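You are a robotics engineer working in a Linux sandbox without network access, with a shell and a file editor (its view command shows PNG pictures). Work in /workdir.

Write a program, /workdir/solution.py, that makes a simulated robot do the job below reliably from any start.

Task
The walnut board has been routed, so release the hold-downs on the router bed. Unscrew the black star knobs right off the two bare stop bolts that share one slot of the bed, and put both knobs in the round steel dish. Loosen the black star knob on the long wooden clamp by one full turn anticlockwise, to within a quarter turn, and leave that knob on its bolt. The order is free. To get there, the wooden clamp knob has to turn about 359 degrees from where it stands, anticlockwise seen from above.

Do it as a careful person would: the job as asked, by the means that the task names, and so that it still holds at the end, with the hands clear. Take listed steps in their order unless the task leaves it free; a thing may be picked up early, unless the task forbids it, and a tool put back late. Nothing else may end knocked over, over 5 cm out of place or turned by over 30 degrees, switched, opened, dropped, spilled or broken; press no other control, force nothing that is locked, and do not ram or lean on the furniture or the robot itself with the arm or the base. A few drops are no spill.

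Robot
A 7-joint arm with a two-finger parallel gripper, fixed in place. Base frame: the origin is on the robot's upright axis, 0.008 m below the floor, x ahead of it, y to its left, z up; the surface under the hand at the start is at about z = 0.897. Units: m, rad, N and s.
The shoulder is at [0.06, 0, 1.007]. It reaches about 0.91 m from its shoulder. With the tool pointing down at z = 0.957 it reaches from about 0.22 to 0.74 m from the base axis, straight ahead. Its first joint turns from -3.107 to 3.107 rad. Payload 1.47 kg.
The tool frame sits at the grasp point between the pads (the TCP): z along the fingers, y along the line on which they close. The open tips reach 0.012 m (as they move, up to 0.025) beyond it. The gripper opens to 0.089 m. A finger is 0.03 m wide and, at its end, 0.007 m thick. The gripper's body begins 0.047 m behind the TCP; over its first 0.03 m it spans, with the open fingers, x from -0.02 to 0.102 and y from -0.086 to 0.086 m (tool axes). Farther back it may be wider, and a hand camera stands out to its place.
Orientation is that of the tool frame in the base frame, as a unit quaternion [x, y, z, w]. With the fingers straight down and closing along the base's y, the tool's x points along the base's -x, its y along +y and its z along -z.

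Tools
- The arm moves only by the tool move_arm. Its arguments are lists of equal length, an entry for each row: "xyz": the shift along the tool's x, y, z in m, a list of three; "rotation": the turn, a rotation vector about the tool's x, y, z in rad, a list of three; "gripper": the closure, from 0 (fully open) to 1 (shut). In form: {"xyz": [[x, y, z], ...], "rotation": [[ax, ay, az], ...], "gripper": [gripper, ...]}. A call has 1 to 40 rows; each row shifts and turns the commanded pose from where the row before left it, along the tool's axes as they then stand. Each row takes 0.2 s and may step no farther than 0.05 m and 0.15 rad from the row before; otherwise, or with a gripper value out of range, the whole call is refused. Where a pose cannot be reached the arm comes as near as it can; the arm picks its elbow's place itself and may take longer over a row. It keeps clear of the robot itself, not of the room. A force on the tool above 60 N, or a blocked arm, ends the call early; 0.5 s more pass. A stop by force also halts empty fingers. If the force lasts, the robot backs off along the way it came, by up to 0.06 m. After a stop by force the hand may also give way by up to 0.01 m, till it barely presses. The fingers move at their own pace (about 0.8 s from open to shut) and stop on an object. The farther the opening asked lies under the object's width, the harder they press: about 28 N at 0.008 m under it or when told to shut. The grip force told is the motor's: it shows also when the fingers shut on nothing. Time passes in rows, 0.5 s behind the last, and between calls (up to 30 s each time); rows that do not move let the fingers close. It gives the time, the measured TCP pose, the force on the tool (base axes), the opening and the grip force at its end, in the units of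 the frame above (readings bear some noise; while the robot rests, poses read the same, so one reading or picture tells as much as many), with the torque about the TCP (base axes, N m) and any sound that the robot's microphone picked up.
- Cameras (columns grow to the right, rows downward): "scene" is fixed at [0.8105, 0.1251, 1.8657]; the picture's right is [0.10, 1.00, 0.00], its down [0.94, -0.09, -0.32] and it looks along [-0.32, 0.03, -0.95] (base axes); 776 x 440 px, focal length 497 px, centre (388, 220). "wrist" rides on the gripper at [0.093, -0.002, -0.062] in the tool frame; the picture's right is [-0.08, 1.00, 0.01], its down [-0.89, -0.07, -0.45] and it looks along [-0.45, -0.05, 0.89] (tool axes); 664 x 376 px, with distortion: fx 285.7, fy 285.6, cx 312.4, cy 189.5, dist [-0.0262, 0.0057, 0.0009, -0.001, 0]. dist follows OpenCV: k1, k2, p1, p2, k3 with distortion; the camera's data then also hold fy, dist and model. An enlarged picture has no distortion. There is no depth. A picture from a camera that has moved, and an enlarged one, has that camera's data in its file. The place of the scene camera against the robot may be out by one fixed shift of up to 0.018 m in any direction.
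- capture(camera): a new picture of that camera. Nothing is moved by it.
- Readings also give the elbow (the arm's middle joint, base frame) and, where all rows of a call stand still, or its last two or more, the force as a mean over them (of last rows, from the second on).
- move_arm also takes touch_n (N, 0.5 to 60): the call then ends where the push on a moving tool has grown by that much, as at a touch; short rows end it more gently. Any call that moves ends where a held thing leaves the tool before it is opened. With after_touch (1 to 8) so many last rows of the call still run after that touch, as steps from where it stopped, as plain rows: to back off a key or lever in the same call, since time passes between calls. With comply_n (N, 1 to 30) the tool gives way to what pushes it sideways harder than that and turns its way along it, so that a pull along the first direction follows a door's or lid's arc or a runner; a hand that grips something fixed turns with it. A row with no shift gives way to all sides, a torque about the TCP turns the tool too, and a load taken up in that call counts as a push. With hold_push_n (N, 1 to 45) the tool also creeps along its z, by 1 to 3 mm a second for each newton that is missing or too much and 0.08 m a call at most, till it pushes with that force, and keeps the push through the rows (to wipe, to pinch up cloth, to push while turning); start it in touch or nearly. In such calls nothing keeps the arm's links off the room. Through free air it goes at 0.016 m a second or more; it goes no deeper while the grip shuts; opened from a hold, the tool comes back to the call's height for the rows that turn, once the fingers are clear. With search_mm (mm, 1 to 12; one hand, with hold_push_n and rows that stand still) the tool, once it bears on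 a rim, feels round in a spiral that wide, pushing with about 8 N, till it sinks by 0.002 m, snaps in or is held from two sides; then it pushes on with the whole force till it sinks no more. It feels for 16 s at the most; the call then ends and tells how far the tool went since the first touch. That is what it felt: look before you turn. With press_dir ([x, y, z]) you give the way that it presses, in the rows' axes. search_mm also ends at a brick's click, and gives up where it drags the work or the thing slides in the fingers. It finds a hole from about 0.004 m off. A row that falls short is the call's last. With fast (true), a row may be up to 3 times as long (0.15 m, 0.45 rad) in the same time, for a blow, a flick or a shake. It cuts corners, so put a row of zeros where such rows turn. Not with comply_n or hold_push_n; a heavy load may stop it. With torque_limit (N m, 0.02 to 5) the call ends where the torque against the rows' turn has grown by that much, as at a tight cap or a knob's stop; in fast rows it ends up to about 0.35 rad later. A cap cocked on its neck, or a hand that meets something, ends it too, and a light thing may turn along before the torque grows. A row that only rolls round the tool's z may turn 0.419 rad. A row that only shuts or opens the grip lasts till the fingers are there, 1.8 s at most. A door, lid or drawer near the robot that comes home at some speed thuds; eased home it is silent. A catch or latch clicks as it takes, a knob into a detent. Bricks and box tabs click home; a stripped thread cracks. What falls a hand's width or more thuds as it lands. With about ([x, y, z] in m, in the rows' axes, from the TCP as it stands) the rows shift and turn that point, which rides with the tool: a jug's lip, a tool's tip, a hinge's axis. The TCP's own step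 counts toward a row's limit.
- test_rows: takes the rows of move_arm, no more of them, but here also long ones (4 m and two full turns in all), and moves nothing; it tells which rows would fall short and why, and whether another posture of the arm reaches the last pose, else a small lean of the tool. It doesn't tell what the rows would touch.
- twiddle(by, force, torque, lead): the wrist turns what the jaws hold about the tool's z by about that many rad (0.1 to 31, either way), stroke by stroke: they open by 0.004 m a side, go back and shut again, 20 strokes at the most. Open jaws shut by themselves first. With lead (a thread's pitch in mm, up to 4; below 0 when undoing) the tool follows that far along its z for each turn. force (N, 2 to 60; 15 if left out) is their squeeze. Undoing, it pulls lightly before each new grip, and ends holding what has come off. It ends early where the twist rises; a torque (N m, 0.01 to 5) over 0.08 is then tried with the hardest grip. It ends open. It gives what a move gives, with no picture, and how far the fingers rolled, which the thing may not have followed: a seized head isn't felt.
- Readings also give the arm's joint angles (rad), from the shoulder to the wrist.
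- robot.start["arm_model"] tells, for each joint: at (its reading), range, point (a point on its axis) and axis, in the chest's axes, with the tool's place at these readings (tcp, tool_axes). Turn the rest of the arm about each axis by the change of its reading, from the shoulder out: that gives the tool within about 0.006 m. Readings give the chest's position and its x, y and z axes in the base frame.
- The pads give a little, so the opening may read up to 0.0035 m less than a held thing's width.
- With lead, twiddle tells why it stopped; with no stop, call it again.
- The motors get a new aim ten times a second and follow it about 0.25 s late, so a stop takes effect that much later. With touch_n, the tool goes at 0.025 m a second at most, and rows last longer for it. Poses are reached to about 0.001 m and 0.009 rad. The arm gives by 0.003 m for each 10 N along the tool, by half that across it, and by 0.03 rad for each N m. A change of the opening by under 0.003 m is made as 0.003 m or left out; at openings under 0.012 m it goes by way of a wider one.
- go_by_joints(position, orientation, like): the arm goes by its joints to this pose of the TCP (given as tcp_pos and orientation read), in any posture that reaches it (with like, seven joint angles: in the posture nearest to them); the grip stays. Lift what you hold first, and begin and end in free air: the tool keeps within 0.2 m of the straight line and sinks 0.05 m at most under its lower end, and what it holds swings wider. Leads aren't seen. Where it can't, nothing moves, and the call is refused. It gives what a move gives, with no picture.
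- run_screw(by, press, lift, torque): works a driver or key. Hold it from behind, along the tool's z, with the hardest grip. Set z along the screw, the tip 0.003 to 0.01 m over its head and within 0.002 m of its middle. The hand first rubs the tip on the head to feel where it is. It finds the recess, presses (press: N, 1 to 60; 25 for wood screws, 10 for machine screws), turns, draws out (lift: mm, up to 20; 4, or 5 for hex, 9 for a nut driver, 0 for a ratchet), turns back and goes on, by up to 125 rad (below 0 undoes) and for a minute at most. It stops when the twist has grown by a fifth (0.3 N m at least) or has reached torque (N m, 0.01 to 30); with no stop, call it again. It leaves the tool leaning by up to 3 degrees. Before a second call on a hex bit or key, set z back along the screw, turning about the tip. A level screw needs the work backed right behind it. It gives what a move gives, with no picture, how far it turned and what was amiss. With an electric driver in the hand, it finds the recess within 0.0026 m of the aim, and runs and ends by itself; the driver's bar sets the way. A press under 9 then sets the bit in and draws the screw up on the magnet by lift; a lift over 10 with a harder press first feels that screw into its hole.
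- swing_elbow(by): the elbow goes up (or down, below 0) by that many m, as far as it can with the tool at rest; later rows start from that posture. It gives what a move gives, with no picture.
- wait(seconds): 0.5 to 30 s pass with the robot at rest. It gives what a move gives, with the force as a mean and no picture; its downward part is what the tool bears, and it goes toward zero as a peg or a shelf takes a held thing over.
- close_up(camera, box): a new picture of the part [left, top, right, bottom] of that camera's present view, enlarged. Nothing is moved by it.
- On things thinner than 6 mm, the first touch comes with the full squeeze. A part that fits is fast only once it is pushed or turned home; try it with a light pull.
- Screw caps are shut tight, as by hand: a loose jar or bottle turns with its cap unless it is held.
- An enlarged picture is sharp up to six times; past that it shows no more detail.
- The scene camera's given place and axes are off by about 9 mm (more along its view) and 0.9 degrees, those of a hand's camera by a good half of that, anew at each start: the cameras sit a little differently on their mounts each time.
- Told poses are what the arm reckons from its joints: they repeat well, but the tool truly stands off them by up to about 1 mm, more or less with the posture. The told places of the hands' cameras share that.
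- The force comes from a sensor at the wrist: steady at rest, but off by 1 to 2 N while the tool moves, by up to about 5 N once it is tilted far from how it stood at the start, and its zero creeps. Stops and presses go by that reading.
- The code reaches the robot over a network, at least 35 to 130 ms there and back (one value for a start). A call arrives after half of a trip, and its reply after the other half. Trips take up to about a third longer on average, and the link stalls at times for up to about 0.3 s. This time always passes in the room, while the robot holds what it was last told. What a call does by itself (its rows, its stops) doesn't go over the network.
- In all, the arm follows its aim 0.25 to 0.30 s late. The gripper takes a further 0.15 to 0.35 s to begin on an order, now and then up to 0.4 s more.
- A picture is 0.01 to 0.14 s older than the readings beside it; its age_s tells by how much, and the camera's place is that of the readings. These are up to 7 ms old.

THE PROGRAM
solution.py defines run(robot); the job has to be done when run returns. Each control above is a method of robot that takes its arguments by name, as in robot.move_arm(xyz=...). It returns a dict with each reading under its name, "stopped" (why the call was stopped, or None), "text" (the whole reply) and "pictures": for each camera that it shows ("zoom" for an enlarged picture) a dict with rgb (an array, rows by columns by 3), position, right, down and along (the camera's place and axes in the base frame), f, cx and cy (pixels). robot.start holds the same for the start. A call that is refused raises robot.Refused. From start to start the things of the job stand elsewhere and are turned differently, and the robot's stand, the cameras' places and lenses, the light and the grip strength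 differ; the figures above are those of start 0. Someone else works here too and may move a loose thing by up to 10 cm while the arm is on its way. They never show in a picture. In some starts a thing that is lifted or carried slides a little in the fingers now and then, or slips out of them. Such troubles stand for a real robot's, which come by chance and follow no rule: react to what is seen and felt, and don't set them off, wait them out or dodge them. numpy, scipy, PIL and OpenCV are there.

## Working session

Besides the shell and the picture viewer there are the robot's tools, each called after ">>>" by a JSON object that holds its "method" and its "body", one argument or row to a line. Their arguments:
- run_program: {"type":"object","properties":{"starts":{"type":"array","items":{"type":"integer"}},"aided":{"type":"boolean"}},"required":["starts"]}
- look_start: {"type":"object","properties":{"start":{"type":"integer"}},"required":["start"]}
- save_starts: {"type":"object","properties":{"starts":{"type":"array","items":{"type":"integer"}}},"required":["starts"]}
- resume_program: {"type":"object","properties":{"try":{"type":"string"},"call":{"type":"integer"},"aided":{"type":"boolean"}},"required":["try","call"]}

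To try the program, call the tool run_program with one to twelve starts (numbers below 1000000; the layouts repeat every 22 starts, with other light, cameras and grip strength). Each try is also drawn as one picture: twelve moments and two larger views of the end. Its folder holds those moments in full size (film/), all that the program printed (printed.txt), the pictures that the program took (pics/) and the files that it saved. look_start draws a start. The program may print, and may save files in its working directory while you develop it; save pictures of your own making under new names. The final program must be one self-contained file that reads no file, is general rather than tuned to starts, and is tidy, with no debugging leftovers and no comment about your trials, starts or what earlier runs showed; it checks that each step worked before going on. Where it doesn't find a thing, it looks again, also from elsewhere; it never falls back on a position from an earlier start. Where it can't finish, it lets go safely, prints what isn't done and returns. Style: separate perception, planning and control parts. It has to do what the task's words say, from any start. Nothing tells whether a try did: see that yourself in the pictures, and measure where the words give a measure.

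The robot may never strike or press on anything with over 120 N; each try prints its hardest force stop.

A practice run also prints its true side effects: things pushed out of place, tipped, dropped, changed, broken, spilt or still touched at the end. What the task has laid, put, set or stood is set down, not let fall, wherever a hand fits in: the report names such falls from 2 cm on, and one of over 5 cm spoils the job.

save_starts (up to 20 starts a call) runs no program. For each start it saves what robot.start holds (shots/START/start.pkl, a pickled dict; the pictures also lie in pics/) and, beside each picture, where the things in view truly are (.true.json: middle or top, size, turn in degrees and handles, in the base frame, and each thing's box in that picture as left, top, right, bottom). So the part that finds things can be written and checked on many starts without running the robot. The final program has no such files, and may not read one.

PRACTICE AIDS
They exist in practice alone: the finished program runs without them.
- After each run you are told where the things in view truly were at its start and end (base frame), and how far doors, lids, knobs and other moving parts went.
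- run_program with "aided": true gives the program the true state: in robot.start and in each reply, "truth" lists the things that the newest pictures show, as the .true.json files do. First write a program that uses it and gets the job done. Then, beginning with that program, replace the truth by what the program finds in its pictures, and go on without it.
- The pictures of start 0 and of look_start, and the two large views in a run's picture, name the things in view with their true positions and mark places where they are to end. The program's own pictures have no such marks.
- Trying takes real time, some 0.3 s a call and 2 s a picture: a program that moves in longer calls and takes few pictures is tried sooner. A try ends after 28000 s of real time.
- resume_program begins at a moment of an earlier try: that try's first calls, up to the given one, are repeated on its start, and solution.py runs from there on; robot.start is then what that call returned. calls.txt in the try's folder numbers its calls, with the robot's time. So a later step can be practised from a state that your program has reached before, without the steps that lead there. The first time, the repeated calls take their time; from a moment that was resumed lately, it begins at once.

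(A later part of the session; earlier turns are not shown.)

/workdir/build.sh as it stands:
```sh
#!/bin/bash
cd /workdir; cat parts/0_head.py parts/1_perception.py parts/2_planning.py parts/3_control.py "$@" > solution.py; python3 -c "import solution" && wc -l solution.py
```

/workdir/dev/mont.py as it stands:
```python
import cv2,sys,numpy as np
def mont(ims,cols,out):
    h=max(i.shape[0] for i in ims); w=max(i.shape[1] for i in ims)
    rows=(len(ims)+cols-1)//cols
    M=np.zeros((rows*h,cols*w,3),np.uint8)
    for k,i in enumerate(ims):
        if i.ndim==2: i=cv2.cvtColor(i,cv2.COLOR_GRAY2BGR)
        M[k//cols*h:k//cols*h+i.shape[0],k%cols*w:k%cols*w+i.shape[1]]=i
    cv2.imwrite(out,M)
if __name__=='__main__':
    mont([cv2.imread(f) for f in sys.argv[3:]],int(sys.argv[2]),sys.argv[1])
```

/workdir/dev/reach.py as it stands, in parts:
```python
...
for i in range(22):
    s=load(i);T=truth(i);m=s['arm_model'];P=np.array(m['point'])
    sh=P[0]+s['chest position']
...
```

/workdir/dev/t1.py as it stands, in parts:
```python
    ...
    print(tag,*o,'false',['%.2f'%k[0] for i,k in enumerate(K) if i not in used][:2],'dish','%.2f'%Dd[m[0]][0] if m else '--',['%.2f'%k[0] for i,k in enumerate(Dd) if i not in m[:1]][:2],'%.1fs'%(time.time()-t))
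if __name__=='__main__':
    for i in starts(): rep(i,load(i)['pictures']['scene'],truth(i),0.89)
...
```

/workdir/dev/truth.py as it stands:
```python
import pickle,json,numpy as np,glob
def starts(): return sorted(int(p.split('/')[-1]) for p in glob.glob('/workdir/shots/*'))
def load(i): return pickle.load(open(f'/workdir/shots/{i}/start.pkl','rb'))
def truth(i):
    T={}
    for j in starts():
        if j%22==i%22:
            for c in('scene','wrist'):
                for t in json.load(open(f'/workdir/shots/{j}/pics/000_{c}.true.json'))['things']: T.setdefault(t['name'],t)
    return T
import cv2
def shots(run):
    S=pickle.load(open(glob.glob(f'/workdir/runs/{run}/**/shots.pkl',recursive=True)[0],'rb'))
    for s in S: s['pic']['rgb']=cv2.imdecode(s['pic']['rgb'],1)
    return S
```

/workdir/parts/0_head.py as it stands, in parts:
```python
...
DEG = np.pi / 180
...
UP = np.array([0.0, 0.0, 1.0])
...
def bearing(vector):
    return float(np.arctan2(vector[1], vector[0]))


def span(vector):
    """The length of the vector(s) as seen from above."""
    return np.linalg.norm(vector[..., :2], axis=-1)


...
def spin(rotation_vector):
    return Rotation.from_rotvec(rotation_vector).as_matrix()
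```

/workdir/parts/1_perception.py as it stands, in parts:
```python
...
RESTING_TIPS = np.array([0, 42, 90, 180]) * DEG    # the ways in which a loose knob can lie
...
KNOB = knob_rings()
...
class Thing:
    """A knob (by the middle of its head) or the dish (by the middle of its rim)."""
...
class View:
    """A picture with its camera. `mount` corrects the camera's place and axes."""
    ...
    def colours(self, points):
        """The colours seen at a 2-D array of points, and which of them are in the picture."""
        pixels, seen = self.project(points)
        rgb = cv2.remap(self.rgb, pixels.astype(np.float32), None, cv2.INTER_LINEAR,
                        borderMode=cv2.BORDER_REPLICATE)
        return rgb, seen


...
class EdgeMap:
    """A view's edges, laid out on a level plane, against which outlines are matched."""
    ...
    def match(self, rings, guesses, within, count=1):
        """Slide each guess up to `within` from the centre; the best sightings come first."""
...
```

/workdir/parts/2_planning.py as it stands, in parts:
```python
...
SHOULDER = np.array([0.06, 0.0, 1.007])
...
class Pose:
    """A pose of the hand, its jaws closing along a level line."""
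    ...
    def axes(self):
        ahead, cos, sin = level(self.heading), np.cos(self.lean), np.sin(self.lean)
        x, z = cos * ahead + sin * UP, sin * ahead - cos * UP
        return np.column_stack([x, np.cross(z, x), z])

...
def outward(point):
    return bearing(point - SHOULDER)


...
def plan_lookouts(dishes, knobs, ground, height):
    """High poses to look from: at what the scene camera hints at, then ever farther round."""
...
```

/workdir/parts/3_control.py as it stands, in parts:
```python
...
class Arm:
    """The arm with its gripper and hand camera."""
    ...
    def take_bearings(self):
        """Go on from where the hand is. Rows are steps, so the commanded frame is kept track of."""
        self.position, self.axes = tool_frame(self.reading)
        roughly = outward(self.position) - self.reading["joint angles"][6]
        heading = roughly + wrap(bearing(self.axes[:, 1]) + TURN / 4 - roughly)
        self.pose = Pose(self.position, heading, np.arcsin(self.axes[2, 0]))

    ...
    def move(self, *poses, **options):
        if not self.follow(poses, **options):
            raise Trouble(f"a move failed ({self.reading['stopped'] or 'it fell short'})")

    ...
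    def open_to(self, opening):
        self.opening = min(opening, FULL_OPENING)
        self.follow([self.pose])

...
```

>>> {"method": "resume_program", "body": {
  "try": "007_start48",
  "call": 129,
  "aided": true
}}

```text
start 48: the program ran to its end; ended at 291 s after 12 calls; force stops 0; side effects: front stop/cap is still touched; picture: runs/011_start48/film.png
truly, at the start (base frame, m): front stop bolt middle [0.547, 0.179, 0.814], slid to -0.4188 (shut -0.426, open 0.891); knob dish middle [0.61, -0.02, 0.826], turned -166.0 degrees; rear stop bolt middle [0.644, 0.263, 0.814], slid to -0.577 (shut -0.713, open 0.604); wooden clamp knob middle [0.475, 0.492, 0.865], turned to -129.2 degrees (shut -180.0, open 1800.0); front stop knob middle [0.547, 0.18, 0.832], turned -49.0 degrees; lid middle [0.763, -0.205, 1.026], turned -128.0 degrees; mineral spirits middle [0.763, -0.205, 0.92], turned -128.0 degrees; rear stop knob middle [0.645, 0.263, 0.832], turned -49.0 degrees; brush cup middle [0.822, 0.128, 0.854], turned -132.0 degrees; seat slat middle [0.836, 0.018, 0.812], turned 25.0 degrees; seat slat middle [0.891, -0.043, 0.823], turned 42.0 degrees; seat slat middle [0.887, -0.043, 0.812], turned 39.0 degrees; spiral bit middle [0.884, -0.163, 0.813], turned -93.0 degrees
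truly, at the end (base frame, m): front stop bolt middle [0.548, 0.179, 0.814], slid to -0.4187 (shut -0.426, open 0.891); knob dish middle [0.61, -0.02, 0.826], turned -166.0 degrees; wooden clamp knob middle [0.475, 0.492, 0.865], turned to -129.2 degrees (shut -180.0, open 1800.0); front stop knob middle [0.598, 0.004, 0.89], turned 21.0 degrees; seat slat middle [0.836, 0.018, 0.812], turned 25.0 degrees; brush cup middle [0.822, 0.128, 0.854], turned -132.0 degrees; mineral spirits middle [0.763, -0.205, 0.92], turned -128.0 degrees; rear stop knob middle [0.645, 0.263, 0.832], turned -49.0 degrees; lid middle [0.763, -0.205, 1.026], turned -128.0 degrees; seat slat middle [0.887, -0.043, 0.812], turned 39.0 degrees; seat slat middle [0.891, -0.043, 0.823], turned 42.0 degrees; spiral bit middle [0.884, -0.163, 0.813], turned -93.0 degrees; eraser middle [0.902, 0.179, 0.812], turned -45.0 degrees; wood chisel middle [0.889, 0.321, 0.818], turned -113.0 degrees
truly, parts that move: front stop bolt slides from -426 (shut) to 891 (open) mm: -418.8 at the start, -418.8 to -418.7 on the way, -418.7 at the end; rear stop bolt slides from -713 (shut) to 604 (open) mm: -577 at the start, -577 to -577 on the way, -577 at the end; wooden clamp knob turns from -180 (shut) to 1800 (open) degrees: -129.2 at the start, -129.2 to -129.2 on the way, -129.2 at the end; wooden clamp arm turns from 0 (shut) to 80 (open) degrees: 0 at the start, 0 to 0 on the way, 0 at the end; jog wheel turns from 0 (shut) to 360 (open) degrees: 0 at the start, 0 to 0 on the way, 0 at the end; step selector dial turns from -35 (shut) to 35 (open) degrees: 0 at the start, 0 to 0 on the way, 0 at the end; primary mouse button slides from 0 (shut) to 1 (open) mm: -0 at the start, -0 to -0 on the way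, -0 at the end; secondary mouse button slides from 0 (shut) to 1 (open) mm: -0 at the start, -0 to -0 on the way, -0 at the end
273.5 [0.5971, 0.0046, 0.9071] [-0.2, -0.2, 0.0] 0.0472 [([0.61, -0.02, 0.826], 0), ([0.598, 0.004, 0.89], 0)] None
time_s: 273.5
tcp_pos: [0.5971, 0.0046, 0.9071]
orientation: [0.55, 0.835, 0.001, 0.001]
wrist_force: [-0.2, -0.2, 0.0]
mean force: [0.08, -0.33, -0.04]
torque: [0.03, -0.02, -0.01]
width: 0.0472
finger_force: 20.8
joint angles: [2.114, -0.677, -1.866, 1.822, -0.703, 1.19, -1.499]
elbow: [0.2041, -0.1421, 1.2265]
joints allow a turn about the tool's z of: [4.887, -1.745]
chest position: [-0.0002, 0.0, 1.0069]
chest axes: [[1.0, 0.0, 0.0], [0.0, 1.0, 0.0], [0.0, 0.0, 1.0]]
279.3 [0.5971, 0.0048, 0.907] [0.0, -0.3, -0.2] 0.0472 [([0.61, -0.02, 0.826], 0), ([0.598, 0.004, 0.89], 0)] None
285.2 [0.5971, 0.0048, 0.907] [0.0, -0.5, 0.0] 0.0472 [([0.61, -0.02, 0.826], 0), ([0.598, 0.004, 0.89], 0)] None
291.0 [0.5971, 0.0048, 0.907] [-0.1, -0.2, 0.0] 0.0472 [([0.61, -0.02, 0.826], 0), ([0.598, 0.004, 0.89], 0)] None
```

```bash
cd /workdir && cat > dev/x1.py <<'E'

def run(robot):
    arm=Arm(robot);arm.opening=0.0341
    def show():
        T={t['name']:t for c in('scene','wrist') for t in robot.capture(camera=c)['truth']}
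        print(arm.reading['time_s'],arm.reading['tcp_pos'],arm.reading['wrist_force'],arm.reading['width'],[(T[n]['centre'],T[n].get('tilt')) for n in('knob dish','front stop knob') if n in T],arm.reading['stopped'])
    show();print(arm.reading['text'])
E
./build.sh dev/x1.py
```

```text
960 solution.py
```

>>> {"method": "resume_program", "body": {
  "try": "007_start48",
  "call": 130,
  "aided": true
}}

```text
start 48: the program ran to its end; ended at 274 s after 2 calls; force stops 0; side effects: front stop/cap is still touched; picture: runs/012_start48/film.png
truly, at the start (base frame, m): front stop bolt middle [0.547, 0.179, 0.814], slid to -0.4188 (shut -0.426, open 0.891); knob dish middle [0.61, -0.02, 0.826], turned -166.0 degrees; rear stop bolt middle [0.644, 0.263, 0.814], slid to -0.577 (shut -0.713, open 0.604); wooden clamp knob middle [0.475, 0.492, 0.865], turned to -129.2 degrees (shut -180.0, open 1800.0); front stop knob middle [0.547, 0.18, 0.832], turned -49.0 degrees; lid middle [0.763, -0.205, 1.026], turned -128.0 degrees; mineral spirits middle [0.763, -0.205, 0.92], turned -128.0 degrees; rear stop knob middle [0.645, 0.263, 0.832], turned -49.0 degrees; brush cup middle [0.822, 0.128, 0.854], turned -132.0 degrees; seat slat middle [0.836, 0.018, 0.812], turned 25.0 degrees; seat slat middle [0.891, -0.043, 0.823], turned 42.0 degrees; seat slat middle [0.887, -0.043, 0.812], turned 39.0 degrees; spiral bit middle [0.884, -0.163, 0.813], turned -93.0 degrees
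truly, at the end (base frame, m): front stop bolt middle [0.548, 0.179, 0.814], slid to -0.4187 (shut -0.426, open 0.891); knob dish middle [0.61, -0.02, 0.826], turned -166.0 degrees; wooden clamp knob middle [0.475, 0.492, 0.865], turned to -129.2 degrees (shut -180.0, open 1800.0); front stop knob middle [0.599, 0.004, 0.864], turned 20.0 degrees; seat slat middle [0.836, 0.018, 0.812], turned 25.0 degrees; brush cup middle [0.822, 0.128, 0.854], turned -132.0 degrees; rear stop knob middle [0.645, 0.263, 0.832], turned -49.0 degrees; mineral spirits middle [0.763, -0.205, 0.92], turned -128.0 degrees; seat slat middle [0.887, -0.043, 0.812], turned 39.0 degrees; seat slat middle [0.891, -0.043, 0.823], turned 42.0 degrees; lid middle [0.763, -0.205, 1.026], turned -128.0 degrees; spiral bit middle [0.884, -0.163, 0.813], turned -93.0 degrees; eraser middle [0.902, 0.179, 0.812], turned -45.0 degrees; wood chisel middle [0.889, 0.321, 0.818], turned -113.0 degrees
truly, parts that move: front stop bolt slides from -426 (shut) to 891 (open) mm: -418.8 at the start, -418.8 to -418.7 on the way, -418.7 at the end; rear stop bolt slides from -713 (shut) to 604 (open) mm: -577 at the start, -577 to -577 on the way, -577 at the end; wooden clamp knob turns from -180 (shut) to 1800 (open) degrees: -129.2 at the start, -129.2 to -129.2 on the way, -129.2 at the end; wooden clamp arm turns from 0 (shut) to 80 (open) degrees: 0 at the start, 0 to 0 on the way, 0 at the end; jog wheel turns from 0 (shut) to 360 (open) degrees: 0 at the start, 0 to 0 on the way, 0 at the end; step selector dial turns from -35 (shut) to 35 (open) degrees: 0 at the start, 0 to 0 on the way, 0 at the end; primary mouse button slides from 0 (shut) to 1 (open) mm: -0 at the start, -0 to -0 on the way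, -0 at the end; secondary mouse button slides from 0 (shut) to 1 (open) mm: -0 at the start, -0 to -0 on the way, -0 at the end
273.6 [0.598, 0.0046, 0.8812] [-0.1, -0.4, -0.2] 0.0472 [([0.61, -0.02, 0.826], 0), ([0.599, 0.004, 0.864], 0)] None
time_s: 273.6
tcp_pos: [0.598, 0.0046, 0.8812]
orientation: [0.554, 0.832, 0.0, -0.001]
wrist_force: [-0.1, -0.4, -0.2]
mean force: [0.17, -0.32, -0.04]
torque: [0.06, -0.01, -0.03]
width: 0.0472
finger_force: 21.1
joint angles: [2.138, -0.707, -1.911, 1.847, -0.738, 1.141, -1.473]
elbow: [0.2109, -0.145, 1.218]
joints allow a turn about the tool's z of: [4.887, -1.745]
chest position: [-0.0002, 0.0, 1.0069]
chest axes: [[1.0, 0.0, 0.0], [0.0, 1.0, 0.0], [0.0, 0.0, 1.0]]
```

```bash
cd /workdir && R=runs/009_start48; ls $R/pics $R/film; python3 dev/mont.py dev/m1.png 2 $R/pics/*_wrist.png runs/007_start48/pics/161_wrist.png
```

```text
runs/009_start48/film:
00_0s.png
01_27s.png
02_46s.png
03_66s.png
04_84s.png
05_103s.png
06_128s.png
07_155s.png
08_187s.png
09_224s.png
10_267s.png
11_273s.png

runs/009_start48/pics:
161_scene.json
161_scene.png
162_wrist.json
162_wrist.png
164_scene.json
164_scene.png
165_wrist.json
165_wrist.png
```

View /workdir/dev/m1.png

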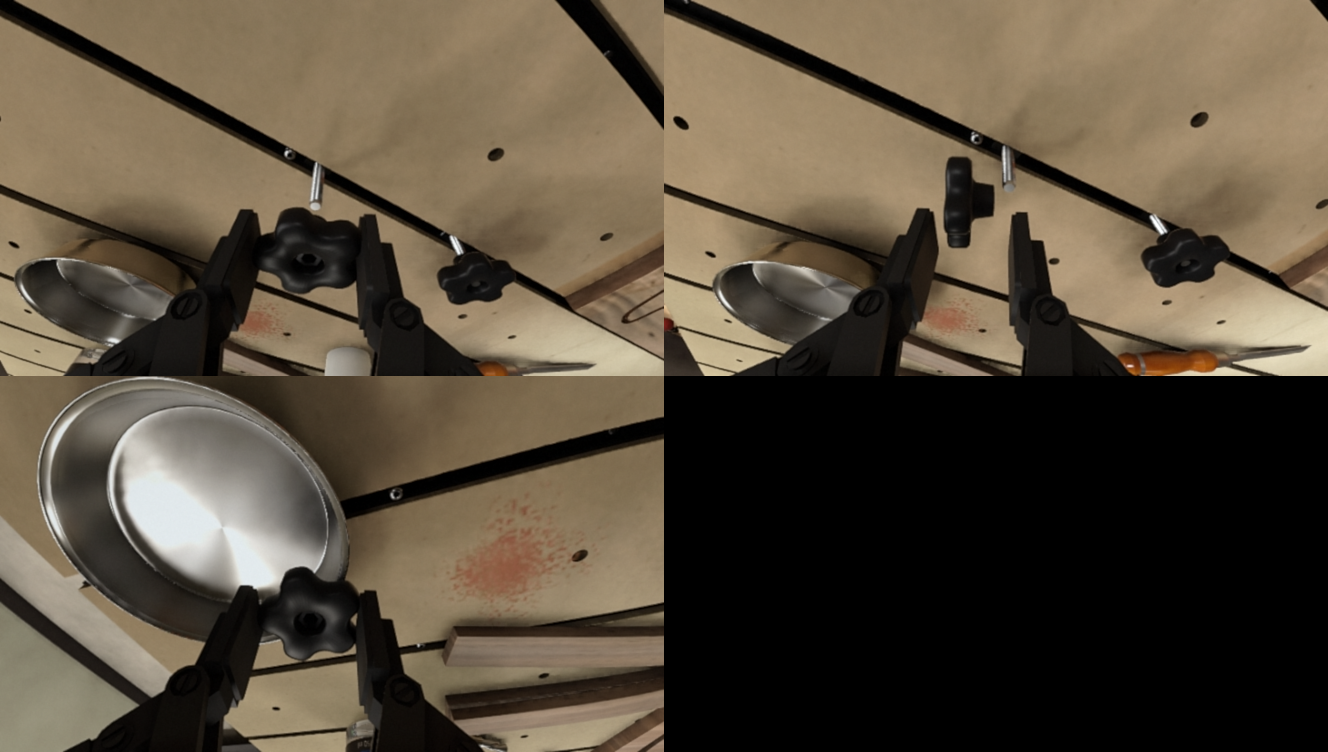

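```bash
cd /workdir; R=runs/007_start47; grep -v ' follow True' $R/log.txt | cut -c1-250 | grep -v -e ' stroke ' -e 'comes_off False' -e 'release_and' -e gather| sed -n '8,200p'; ls $R/pics/*wrist.png | xargs -n1 basename | tr '\n' ' '; cat $R/pics/013_zoom.json 2>/dev/null
```

```text
23 spot_dishes 0.59[0.7310 0.0243 0.9554 R77.7 ph0] 
27 spot_knobs 0.65[0.6003 0.2182 0.9554 R28.6 ph63] 0.54[0.7068 0.3172 0.9554 R28.6 ph36] 0.48[0.5178 0.6097 0.9554 R28.6 ph63] 
27 spot_dishes 0.63[0.7303 0.0231 0.9554 R77.9 ph0] 
30 spot_knobs 0.49[0.7053 0.3194 0.9554 R30.7 ph36] 0.49[0.5973 0.2189 0.9554 R28.6 ph63] 0.48[0.5238 0.6029 0.9554 R28.6 ph63] 
30 spot_dishes  
30 survey None [0.6053 0.2174 0.9442 R28.9 ph63] [0.7173 0.3197 0.9407 R30.4 ph36] [0.5108 0.5814 0.9888 R26.3 ph63] [0.7304 0.0241 0.9559 R77.5 ph0]
30 plan_sector S(17,167,0) 
37 fit_knob 0.69[0.5917 0.2134 0.9442 R28.8 ph63] 
42 fit_knob 0.75[0.6032 0.2133 0.9442 R28.7 ph63] 
44 fit_knob 0.70[0.5959 0.2145 0.9543 R26.4 ph63] 
47 fit_knob 0.68[0.5964 0.2159 0.9536 R26.7 ph63] 
50 fit_knob 0.75[0.5988 0.2173 0.9532 R26.9 ph63] 
50 measure [0.5977 0.2154 0.9561 R27.9 ph63] [0.001, 0.0018, -0.0075, 0.0019, -0.0015, -0.0012]
54 spot_dishes 0.51[0.7227 0.0245 0.9679 R75.4 ph0] 
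57 spot_dishes 0.66[0.7227 0.0253 0.9679 R75.4 ph0] 
57 spot_loose_knobs  
57 inspect_dish None [0.7224 0.0251 0.9685 R75.2 ph0] stowed 
57 plan_sector S(17,167,0) 
64 fit_knob 0.72[0.5977 0.2151 0.9561 R28.0 ph63] 
69 fit_knob 0.77[0.5977 0.2158 0.9561 R27.9 ph63] 
71 fit_knob 0.70[0.5972 0.2152 0.9562 R27.7 ph63] 
74 fit_knob 0.66[0.5976 0.2153 0.9559 R27.8 ph62] 
77 fit_knob 0.74[0.5976 0.2158 0.9559 R27.9 ph63] 
77 measure [0.5976 0.2154 0.9560 R27.9 ph63] [0.001, 0.0018, -0.0075, 0.0019, -0.0015, -0.0012]
77 plan_sector S(17,167,0) 
92 fit_knob 0.75[0.5971 0.2152 0.9565 R27.7 ph185] 
110 fit_knob 0.75[0.5979 0.2157 0.9571 R27.8 ph329] 
129 fit_knob 0.75[0.5976 0.2154 0.9577 R27.7 ph472] 
147 fit_knob 0.75[0.5974 0.2152 0.9583 R27.7 ph616] 
165 fit_knob 0.74[0.5977 0.2154 0.9589 R27.7 ph760] 
184 fit_knob 0.75[0.5976 0.2152 0.9595 R27.7 ph903] 
202 fit_knob 0.75[0.5977 0.2154 0.9601 R27.7 ph1047] 
220 fit_knob 0.75[0.5976 0.2154 0.9607 R27.7 ph1191] 
237 fit_knob 0.75[0.5977 0.2157 0.9613 R27.7 ph1335] 
254 fit_knob 0.75[0.5971 0.2146 0.9619 R27.8 ph1478] 
269 comes_off True 
271 unscrew hold 
271 take hold 
274 spot_dishes 0.55[0.7224 0.0251 0.9685 R75.3 ph0] 
274 dish_is_in_place True 
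278 follow False p[0.702, 0.0492, 0.9681] e[0.0, 0.0, 0.0] h127 l-0 F[0.1, -0.1, 0.4] T0.01 w0.0547/0.0407 ff23.7 j[0.276, 0.658, -0.319, 1.141, 0.19, 1.37, -2.234] {'step': 0.003, 'touch_n': 3} stopped in row 17: the force on the tool changed by as 
280 set_down None 
283 spot_dishes 0.54[0.7224 0.0243 0.9685 R75.1 ph0] 
286 spot_dishes 0.64[0.7216 0.0251 0.9685 R75.1 ph0] 
286 spot_loose_knobs 0.62[0.7049 0.0496 0.9539 R28.2 ph36 tip180] 
286 inspect_dish None [0.7226 0.0243 0.9673 R75.5 ph0] stowed [0.7049 0.0496 0.9539 R28.2 ph36 tip180]
286 plan_sector S(-12,64,18) 
294 fit_knob 0.78[0.7051 0.3163 0.9526 R28.6 ph35] 
297 fit_knob 0.77[0.7059 0.3158 0.9526 R28.6 ph35] 
298 fit_knob 0.74[0.7053 0.3163 0.9553 R28.1 ph35] 
301 fit_knob 0.76[0.7056 0.3168 0.9553 R28.0 ph34] 
303 fit_knob 0.78[0.7059 0.3164 0.9551 R28.1 ph35] 
303 measure [0.7056 0.3164 0.9549 R28.2 ph35] [0.001, 0.0018, -0.0075, 0.0019, -0.0015, -0.0012]
303 plan_sector S(-12,64,18) 
315 fit_knob 0.73[0.7056 0.3169 0.9551 R28.1 ph83] 
330 fit_knob 0.74[0.7051 0.3161 0.9555 R28.1 ph153] 
344 fit_knob 0.73[0.7048 0.3158 0.9558 R28.1 ph226] 
358 fit_knob 0.73[0.7053 0.3161 0.9561 R28.1 ph298] 
372 fit_knob 0.74[0.7056 0.3169 0.9564 R28.1 ph370] 
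387 fit_knob 0.74[0.7051 0.3164 0.9567 R28.0 ph441] 
401 fit_knob 0.74[0.7059 0.3169 0.9570 R28.0 ph514] 
417 fit_knob 0.74[0.7048 0.3158 0.9573 R28.2 ph585] 
431 fit_knob 0.74[0.7053 0.3161 0.9576 R28.1 ph658] 
446 fit_knob 0.74[0.7053 0.3164 0.9579 R28.0 ph730] 
460 fit_knob 0.74[0.7051 0.3161 0.9582 R28.0 ph802] 
474 fit_knob 0.74[0.7053 0.3164 0.9585 R28.0 ph874] 
488 fit_knob 0.75[0.7061 0.3169 0.9588 R28.0 ph946] 
504 fit_knob 0.74[0.7056 0.3164 0.9591 R28.0 ph1017] 
518 fit_knob 0.75[0.7053 0.3161 0.9594 R28.1 ph1090] 
533 fit_knob 0.75[0.7053 0.3161 0.9597 R28.1 ph1162] 
547 fit_knob 0.74[0.7053 0.3164 0.9600 R28.0 ph1234] 
561 fit_knob 0.75[0.7056 0.3169 0.9603 R28.0 ph1306] 
576 fit_knob 0.75[0.7051 0.3161 0.9607 R28.1 ph1377] 
590 fit_knob 0.75[0.7059 0.3169 0.9610 R28.1 ph1450] 
601 comes_off True 
603 unscrew hold 
603 take hold 
607 spot_dishes 0.39[0.7218 0.0255 0.9673 R75.3 ph0] 
607 dish_is_in_place True 
611 follow False p[0.7147, -0.0112, 0.9668] e[0.0, 0.0, 0.0] h77 l18 F[0.3, -0.7, 0.2] T0.02 w0.0553/0.0413 ff23.0 j[-0.216, 0.641, 0.145, 1.189, 0.236, 1.283, -1.51] {'step': 0.003, 'touch_n': 3} stopped in row 16: the force on the tool changed by a
613 set_down None 
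616 spot_dishes 0.51[0.7226 0.0243 0.9673 R75.7 ph0] 
618 spot_dishes 0.63[0.7226 0.0251 0.9673 R75.5 ph0] 
618 spot_loose_knobs  
618 inspect_dish None [0.7226 0.0247 0.9673 R75.6 ph0] stowed 
622 spot_loose_knobs  
628 spot_loose_knobs  
634 spot_loose_knobs  
640 spot_loose_knobs  
649 spot_loose_knobs  
654 spot_loose_knobs  
661 spot_loose_knobs  
667 spot_loose_knobs  
667 find_stray TROUBLE a knob that left the hand was not found again
675 let_go None 
675 plan_sector S(15,91,24) 
680 fit_knob None 
683 fit_knob 0.73[0.5025 0.5761 1.0007 R27.2 ph62] 
685 fit_knob 0.72[0.5023 0.5774 1.0007 R26.6 ph62] 
687 fit_knob 0.65[0.5033 0.5752 0.9943 R27.7 ph62] 
689 fit_knob 0.54[0.5029 0.5743 0.9928 R28.2 ph63] 
689 measure [0.5029 0.5746 0.9927 R28.2 ph62] [0.001, 0.0018, -0.0075, 0.0019, -0.0015, -0.0012]
689 plan_sector S(14,90,24) 
700 fit_knob 0.71[0.5027 0.5746 0.9929 R28.2 ph109] 
711 fit_knob 0.69[0.5029 0.5746 0.9931 R28.1 ph169] 
721 fit_knob 0.72[0.5024 0.5743 0.9933 R28.0 ph216] 
733 fit_knob 0.70[0.5024 0.5743 0.9936 R28.1 ph276] 
743 fit_knob 0.72[0.5024 0.5746 0.9938 R28.1 ph325] 
755 fit_knob 0.69[0.5024 0.5743 0.9940 R28.1 ph385] 
765 fit_knob 0.71[0.5024 0.5741 0.9942 R28.1 ph422] 
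765 loosen_clamp None 
770 let_go None 
000_wrist.png 005_wrist.png 007_wrist.png 010_wrist.png 012_wrist.png 015_wrist.png 031_wrist.png 034_wrist.png 166_wrist.png 172_wrist.png 174_wrist.png 387_wrist.png 392_wrist.png 394_wrist.png 396_wrist.png 398_wrist.png 401_wrist.png 403_wrist.png 405_wrist.png 407_wrist.png 409_wrist.png 411_wrist.png 
```

```bash
cd /workdir/dev && cat >> truth.py <<'E'
def pic(path):
    p=json.load(open(path.replace('.png','.json')));p['rgb']=cv2.imread(path)[...,::-1];return p
def code(): return ''.join(open(f).read() for f in sorted(glob.glob('/workdir/parts/*.py')))
E
cat > t5.py <<'E'
from truth import *
from mont import mont
exec(code())
ims=[]
for f,c,R in(('007_start48/pics/300',[0.5411,0.0031,0.834],.0244),('007_start48/pics/302',[0.5411,0.0031,0.834],.0244),('007_start47/pics/392',[0.7226,0.0247,0.954],.028),('007_start47/pics/394',[0.7226,0.0247,0.954],.028)):
    v=View(pic(f'../runs/{f}_wrist.png'));c=np.array(c)
    e=EdgeMap(v,brightness,c,0.085,0.0005,0.0008)
    ims+=[(255*(v.colours(e.points)[0][...,::-1]/255)**.6).astype('u1'),(np.hypot(*e.slope)*255).astype('u1')]
    lying = [Thing(c, R * size, 0, tip) for size in (0.93, 1, 1.07) for tip in RESTING_TIPS]
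    guesses = [replace(knob, phase=phase) for knob in lying for phase in np.arange(0, knob.period, 12 * DEG)]
    edges = EdgeMap(v, brightness, c, 0.11, 0.001, 0.0012)
    print([(round(s.score,2),np.round((s.thing.centre-c)[:2]*1e3).tolist(),round(s.thing.tip/DEG)) for s in edges.match(KNOB,guesses,0.06,4)])
mont(ims,4,'m1.png')
E
python3 t5.py
```

```text
[(0.36, [-2.0, 4.0], 42), (0.27, [1.0, -21.0], 42), (0.21, [-7.0, -54.0], 42), (0.2, [21.0, -56.0], 90)]
[(0.26, [-1.0, -3.0], 42), (0.25, [-4.0, -28.0], 180), (0.22, [-10.0, 26.0], 90), (0.11, [51.0, -29.0], 90)]
[(0.3, [-24.0, 25.0], 42), (0.19, [-8.0, -15.0], 90), (0.17, [-27.0, -48.0], 42), (0.07, [59.0, -2.0], 90)]
[(0.28, [-17.0, 4.0], 42), (0.27, [-17.0, -21.0], 90), (0.22, [-26.0, -47.0], 42), (0.17, [-35.0, 31.0], 90)]
```

View /workdir/dev/m1.png

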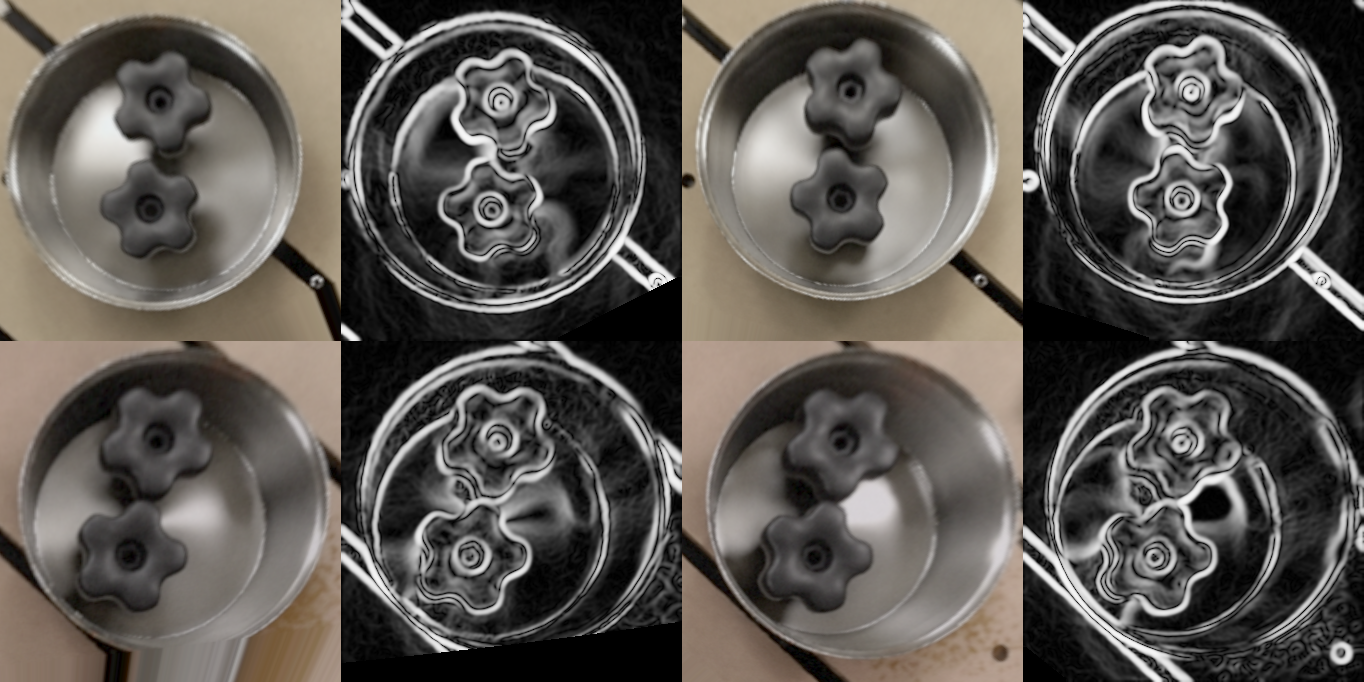

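```bash
cd /workdir && cat > dev/x1.py <<'E'

def run(robot):
    arm=Arm(robot);arm.opening=0.0341
    def show():
        T={t['name']:t for c in('scene','wrist') for t in robot.capture(camera=c)['truth']}
        print(arm.reading['time_s'],arm.reading['tcp_pos'],arm.reading['width'],[T[n] for n in('front stop knob',) if n in T],arm.reading['stopped'])
    arm.move(Pose(np.array([0.61,-0.02,0.90]),60*DEG))
    for _ in range(8):
        joints = np.array(arm.reading["joint angles"]);print(arm.reading['time_s'],joints,arm.reading['tcp_pos'],arm.reading['elbow'],arm.reading['width'])
        if abs(joints[2]) < 0.2: break
        like = joints + np.clip(joints[2], -0.5, 0.5)*np.array([1,0,-1,0,0,0,0])
        arm.reading = robot.go_by_joints(position=arm.reading['tcp_pos'], orientation=arm.reading['orientation'], like=like.tolist())
    print(arm.reading['text'])
    arm.take_bearings()
    arm.move(Pose(np.array([0.61,-0.02,0.885]),20*DEG,55*DEG))
    arm.open_to(0.089)
    arm.move(Pose(np.array([0.61,-0.02,0.96]),60*DEG));show()
E
./build.sh dev/x1.py
```

```text
970 solution.py
```

>>> {"method": "resume_program", "body": {
  "try": "007_start48",
  "call": 129,
  "aided": true
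}}

```text
start 48: the program ran to its end; ended at 289 s after 14 calls; force stops 0; side effects: none; picture: runs/013_start48/film.png
truly, at the start (base frame, m): front stop bolt middle [0.547, 0.179, 0.814], slid to -0.4188 (shut -0.426, open 0.891); knob dish middle [0.61, -0.02, 0.826], turned -166.0 degrees; rear stop bolt middle [0.644, 0.263, 0.814], slid to -0.577 (shut -0.713, open 0.604); wooden clamp knob middle [0.475, 0.492, 0.865], turned to -129.2 degrees (shut -180.0, open 1800.0); front stop knob middle [0.547, 0.18, 0.832], turned -49.0 degrees; lid middle [0.763, -0.205, 1.026], turned -128.0 degrees; mineral spirits middle [0.763, -0.205, 0.92], turned -128.0 degrees; rear stop knob middle [0.645, 0.263, 0.832], turned -49.0 degrees; brush cup middle [0.822, 0.128, 0.854], turned -132.0 degrees; seat slat middle [0.836, 0.018, 0.812], turned 25.0 degrees; seat slat middle [0.891, -0.043, 0.823], turned 42.0 degrees; seat slat middle [0.887, -0.043, 0.812], turned 39.0 degrees; spiral bit middle [0.884, -0.163, 0.813], turned -93.0 degrees
truly, at the end (base frame, m): front stop bolt middle [0.548, 0.179, 0.814], slid to -0.4187 (shut -0.426, open 0.891); knob dish middle [0.61, -0.02, 0.826], turned -166.0 degrees; wooden clamp knob middle [0.475, 0.492, 0.865], turned to -129.2 degrees (shut -180.0, open 1800.0); front stop knob middle [0.636, -0.018, 0.831], turned -115.0 degrees; mineral spirits middle [0.763, -0.205, 0.92], turned -128.0 degrees; lid middle [0.763, -0.205, 1.026], turned -128.0 degrees; seat slat middle [0.836, 0.018, 0.812], turned 25.0 degrees; brush cup middle [0.822, 0.128, 0.854], turned -132.0 degrees; rear stop knob middle [0.645, 0.263, 0.832], turned -49.0 degrees; seat slat middle [0.891, -0.043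, 0.823], turned 42.0 degrees; seat slat middle [0.887, -0.043, 0.812], turned 39.0 degrees; spiral bit middle [0.884, -0.163, 0.813], turned -93.0 degrees; eraser middle [0.902, 0.179, 0.812], turned -45.0 degrees
truly, parts that move: front stop bolt slides from -426 (shut) to 891 (open) mm: -418.8 at the start, -418.8 to -418.7 on the way, -418.7 at the end; rear stop bolt slides from -713 (shut) to 604 (open) mm: -577 at the start, -577 to -577 on the way, -577 at the end; wooden clamp knob turns from -180 (shut) to 1800 (open) degrees: -129.2 at the start, -129.2 to -129.2 on the way, -129.2 at the end; wooden clamp arm turns from 0 (shut) to 80 (open) degrees: 0 at the start, 0 to 0 on the way, 0 at the end; jog wheel turns from 0 (shut) to 360 (open) degrees: 0 at the start, 0 to 0 on the way, 0 at the end; step selector dial turns from -35 (shut) to 35 (open) degrees: 0 at the start, 0 to 0 on the way, 0 at the end; primary mouse button slides from 0 (shut) to 1 (open) mm: -0 at the start, -0 to -0 on the way, -0 at the end; secondary mouse button slides from 0 (shut) to 1 (open) mm: -0 at the start, -0 to -0 on the way, -0 at the end
274.3 [ 2.217 -0.586 -2.068  1.785 -0.572  1.122 -0.709] [0.6096, -0.0204, 0.9001] [0.207, -0.118, 1.237] 0.0472
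275.3 [ 2.14  -0.691 -1.932  1.772 -0.7    1.189 -0.632] [0.6101, -0.0203, 0.9012] [0.2101, -0.143, 1.221] 0.0472
276.2 [ 2.108 -0.759 -1.859  1.763 -0.777  1.236 -0.588] [0.6098, -0.0199, 0.9011] [0.212, -0.1568, 1.2092] 0.0472
277.1 [ 2.093 -0.803 -1.82   1.756 -0.82   1.265 -0.565] [0.6099, -0.0203, 0.9008] [0.214, -0.1649, 1.2008] 0.0472
278.0 [ 2.086 -0.827 -1.796  1.754 -0.848  1.285 -0.552] [0.61, -0.0201, 0.9011] [0.2149, -0.1697, 1.1969] 0.0472
278.8 [ 2.08  -0.848 -1.778  1.752 -0.867  1.299 -0.541] [0.6098, -0.0203, 0.901] [0.2151, -0.1729, 1.193] 0.0472
279.7 [ 2.075 -0.867 -1.761  1.751 -0.888  1.312 -0.531] [0.61, -0.0202, 0.901] [0.216, -0.176, 1.189] 0.0472
280.6 [ 2.072 -0.881 -1.749  1.747 -0.902  1.323 -0.524] [0.6099, -0.0206, 0.9014] [0.2169, -0.1791, 1.1861] 0.0472
time_s: 281.4
tcp_pos: [0.6099, -0.0204, 0.9014]
orientation: [0.865, 0.501, -0.001, 0.0]
wrist_force: [0.0, 0.1, 0.0]
torque: [-0.01, -0.01, -0.01]
width: 0.0472
finger_force: 20.3
joint angles: [2.068, -0.897, -1.737, 1.747, -0.916, 1.335, -0.515]
elbow: [0.2179, -0.1808, 1.1831]
chest position: [-0.0002, 0.0, 1.0069]
chest axes: [[1.0, 0.0, 0.0], [0.0, 1.0, 0.0], [0.0, 0.0, 1.0]]
288.6 [0.6102, -0.0197, 0.9603] 0.0888 [{'name': 'front stop knob', 'centre': [0.636, -0.018, 0.831], 'size': [0.048, 0.049, 0.023], 'yaw': -115.0, 'tilt': 0, 'foot_top_z': [0.82, 0.843], 'handles': [[0.635, -0.019, 0.837]]}] None
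```

```bash
cd /workdir/dev && cat > fk.py <<'E'
from truth import *
exec(code())
from scipy.optimize import least_squares
m=load(0)['arm_model'];P=np.array(m['point']);A=np.array(m['axis']);q0=np.array(m['at'])
def fk(q):
    p=np.array(m['tcp']);R=np.array(m['tool_axes']).T
    for i in range(6,-1,-1):
        S=spin(A[i]*(q[i]-q0[i]));p=P[i]+S@(p-P[i]);R=S@R
    return p+[0,0,1.007],R
def ik(pose,like):
    def f(q):
        p,R=fk(q);return np.r_[p-pose.position,0.3*Rotation.from_matrix(R@pose.axes.T).as_rotvec(),0.002*(q-like)]
    return least_squares(f,like).x
if __name__=='__main__':
  W=[]
  for i in starts():
    s=load(i);q=np.array(s['joint angles']);p=np.array(s['tcp_pos'])+0.08*UP
    qa=ik(Pose(p,np.pi),q);T=truth(i)
    L=next(plan_lookouts([np.array(T['knob dish']['centre'])],[],p[2]-0.32,p[2]))
    qb=ik(L,np.array([L.heading,-0.8,0,2.5,0,0.5,0]))
    X=np.array([fk(qa+t*(qb-qa))[0] for t in np.linspace(0,1,30)])
    W.append((round(X[:,2].min()-p[2],3),round(span(X-SHOULDER).max(),2),i,np.round(qb,2).tolist()))
  for w in sorted(W)[:6]+sorted(W,key=lambda w:-w[1])[:4]: print(w)
  for q in([1.401, 0.394, -1.176, 1.881, 0.405, 1.134, -0.375],[1.061, 0.227, -0.756, 1.904, 0.175, 1.077, -2.662],[1.229, 0.4, -0.965, 1.969, 0.396, 0.974, -1.602],[2.206, -0.475, -1.998, 1.58, -0.442, 1.374, -1.087],[1.655, 0.237, -1.292, 2.346, 0.646, 0.415, -0.59]):
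    qa=np.array(q);p,R=fk(qa);pose=Pose(p,bearing(R[:,0]),np.arcsin(R[2,0]));o=outward(p)
    qb=ik(pose,np.array([o,0,0,2,0,1,o-pose.heading]))
    X=np.array([fk(qa+t*(qb-qa))[0] for t in np.linspace(0,1,30)])-p
    print(np.round(qb,2),span(X).max().round(3),X[:,2].min().round(3),X[:,2].max().round(3))
E
python3 fk.py
```

```text
(np.float64(-0.01), np.float64(0.43), 18, [-0.18, -0.71, 0.0, 2.66, -0.0, 0.35, 0.0])
(np.float64(-0.007), np.float64(0.39), 27, [0.07, -0.88, 0.0, 2.59, -0.0, 0.64, 0.0])
(np.float64(-0.007), np.float64(0.43), 22, [-0.41, -0.67, 0.0, 2.16, -0.0, 0.81, 0.0])
(np.float64(-0.007), np.float64(0.44), 40, [-0.18, -0.73, 0.0, 2.53, -0.0, 0.5, 0.0])
(np.float64(-0.006), np.float64(0.4), 4, [-0.18, -0.81, 0.0, 2.43, -0.0, 0.73, 0.0])
(np.float64(-0.006), np.float64(0.44), 20, [-0.29, -0.72, 0.0, 2.61, -0.0, 0.41, 0.0])
(np.float64(-0.0), np.float64(0.52), 26, [-0.18, -0.8, 0.0, 2.39, -0.0, 0.76, 0.0])
(np.float64(-0.0), np.float64(0.51), 43, [-0.18, -0.9, 0.0, 2.45, -0.0, 0.79, 0.0])
(np.float64(-0.0), np.float64(0.5), 19, [-0.31, -0.99, 0.0, 2.42, -0.0, 1.01, 0.0])
(np.float64(-0.0), np.float64(0.5), 24, [-0.33, -0.69, 0.0, 2.34, -0.0, 0.7, 0.0])
[ 0.36  0.18  0.    1.9   0.    1.07 -0.09] 0.009 -0.033 0.0
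[ 0.36  0.17 -0.    1.91 -0.    1.06 -2.54] 0.002 -0.008 0.0
[ 0.35  0.24 -0.    1.98 -0.    0.92 -1.32] 0.008 -0.023 0.0
[-0.04  0.25 -0.    1.6  -0.    1.29 -1.38] 0.032 -0.0 0.168
[ 0.34  0.06  0.01  2.38  0.11  0.33 -0.2 ] 0.009 -0.03 0.0
```

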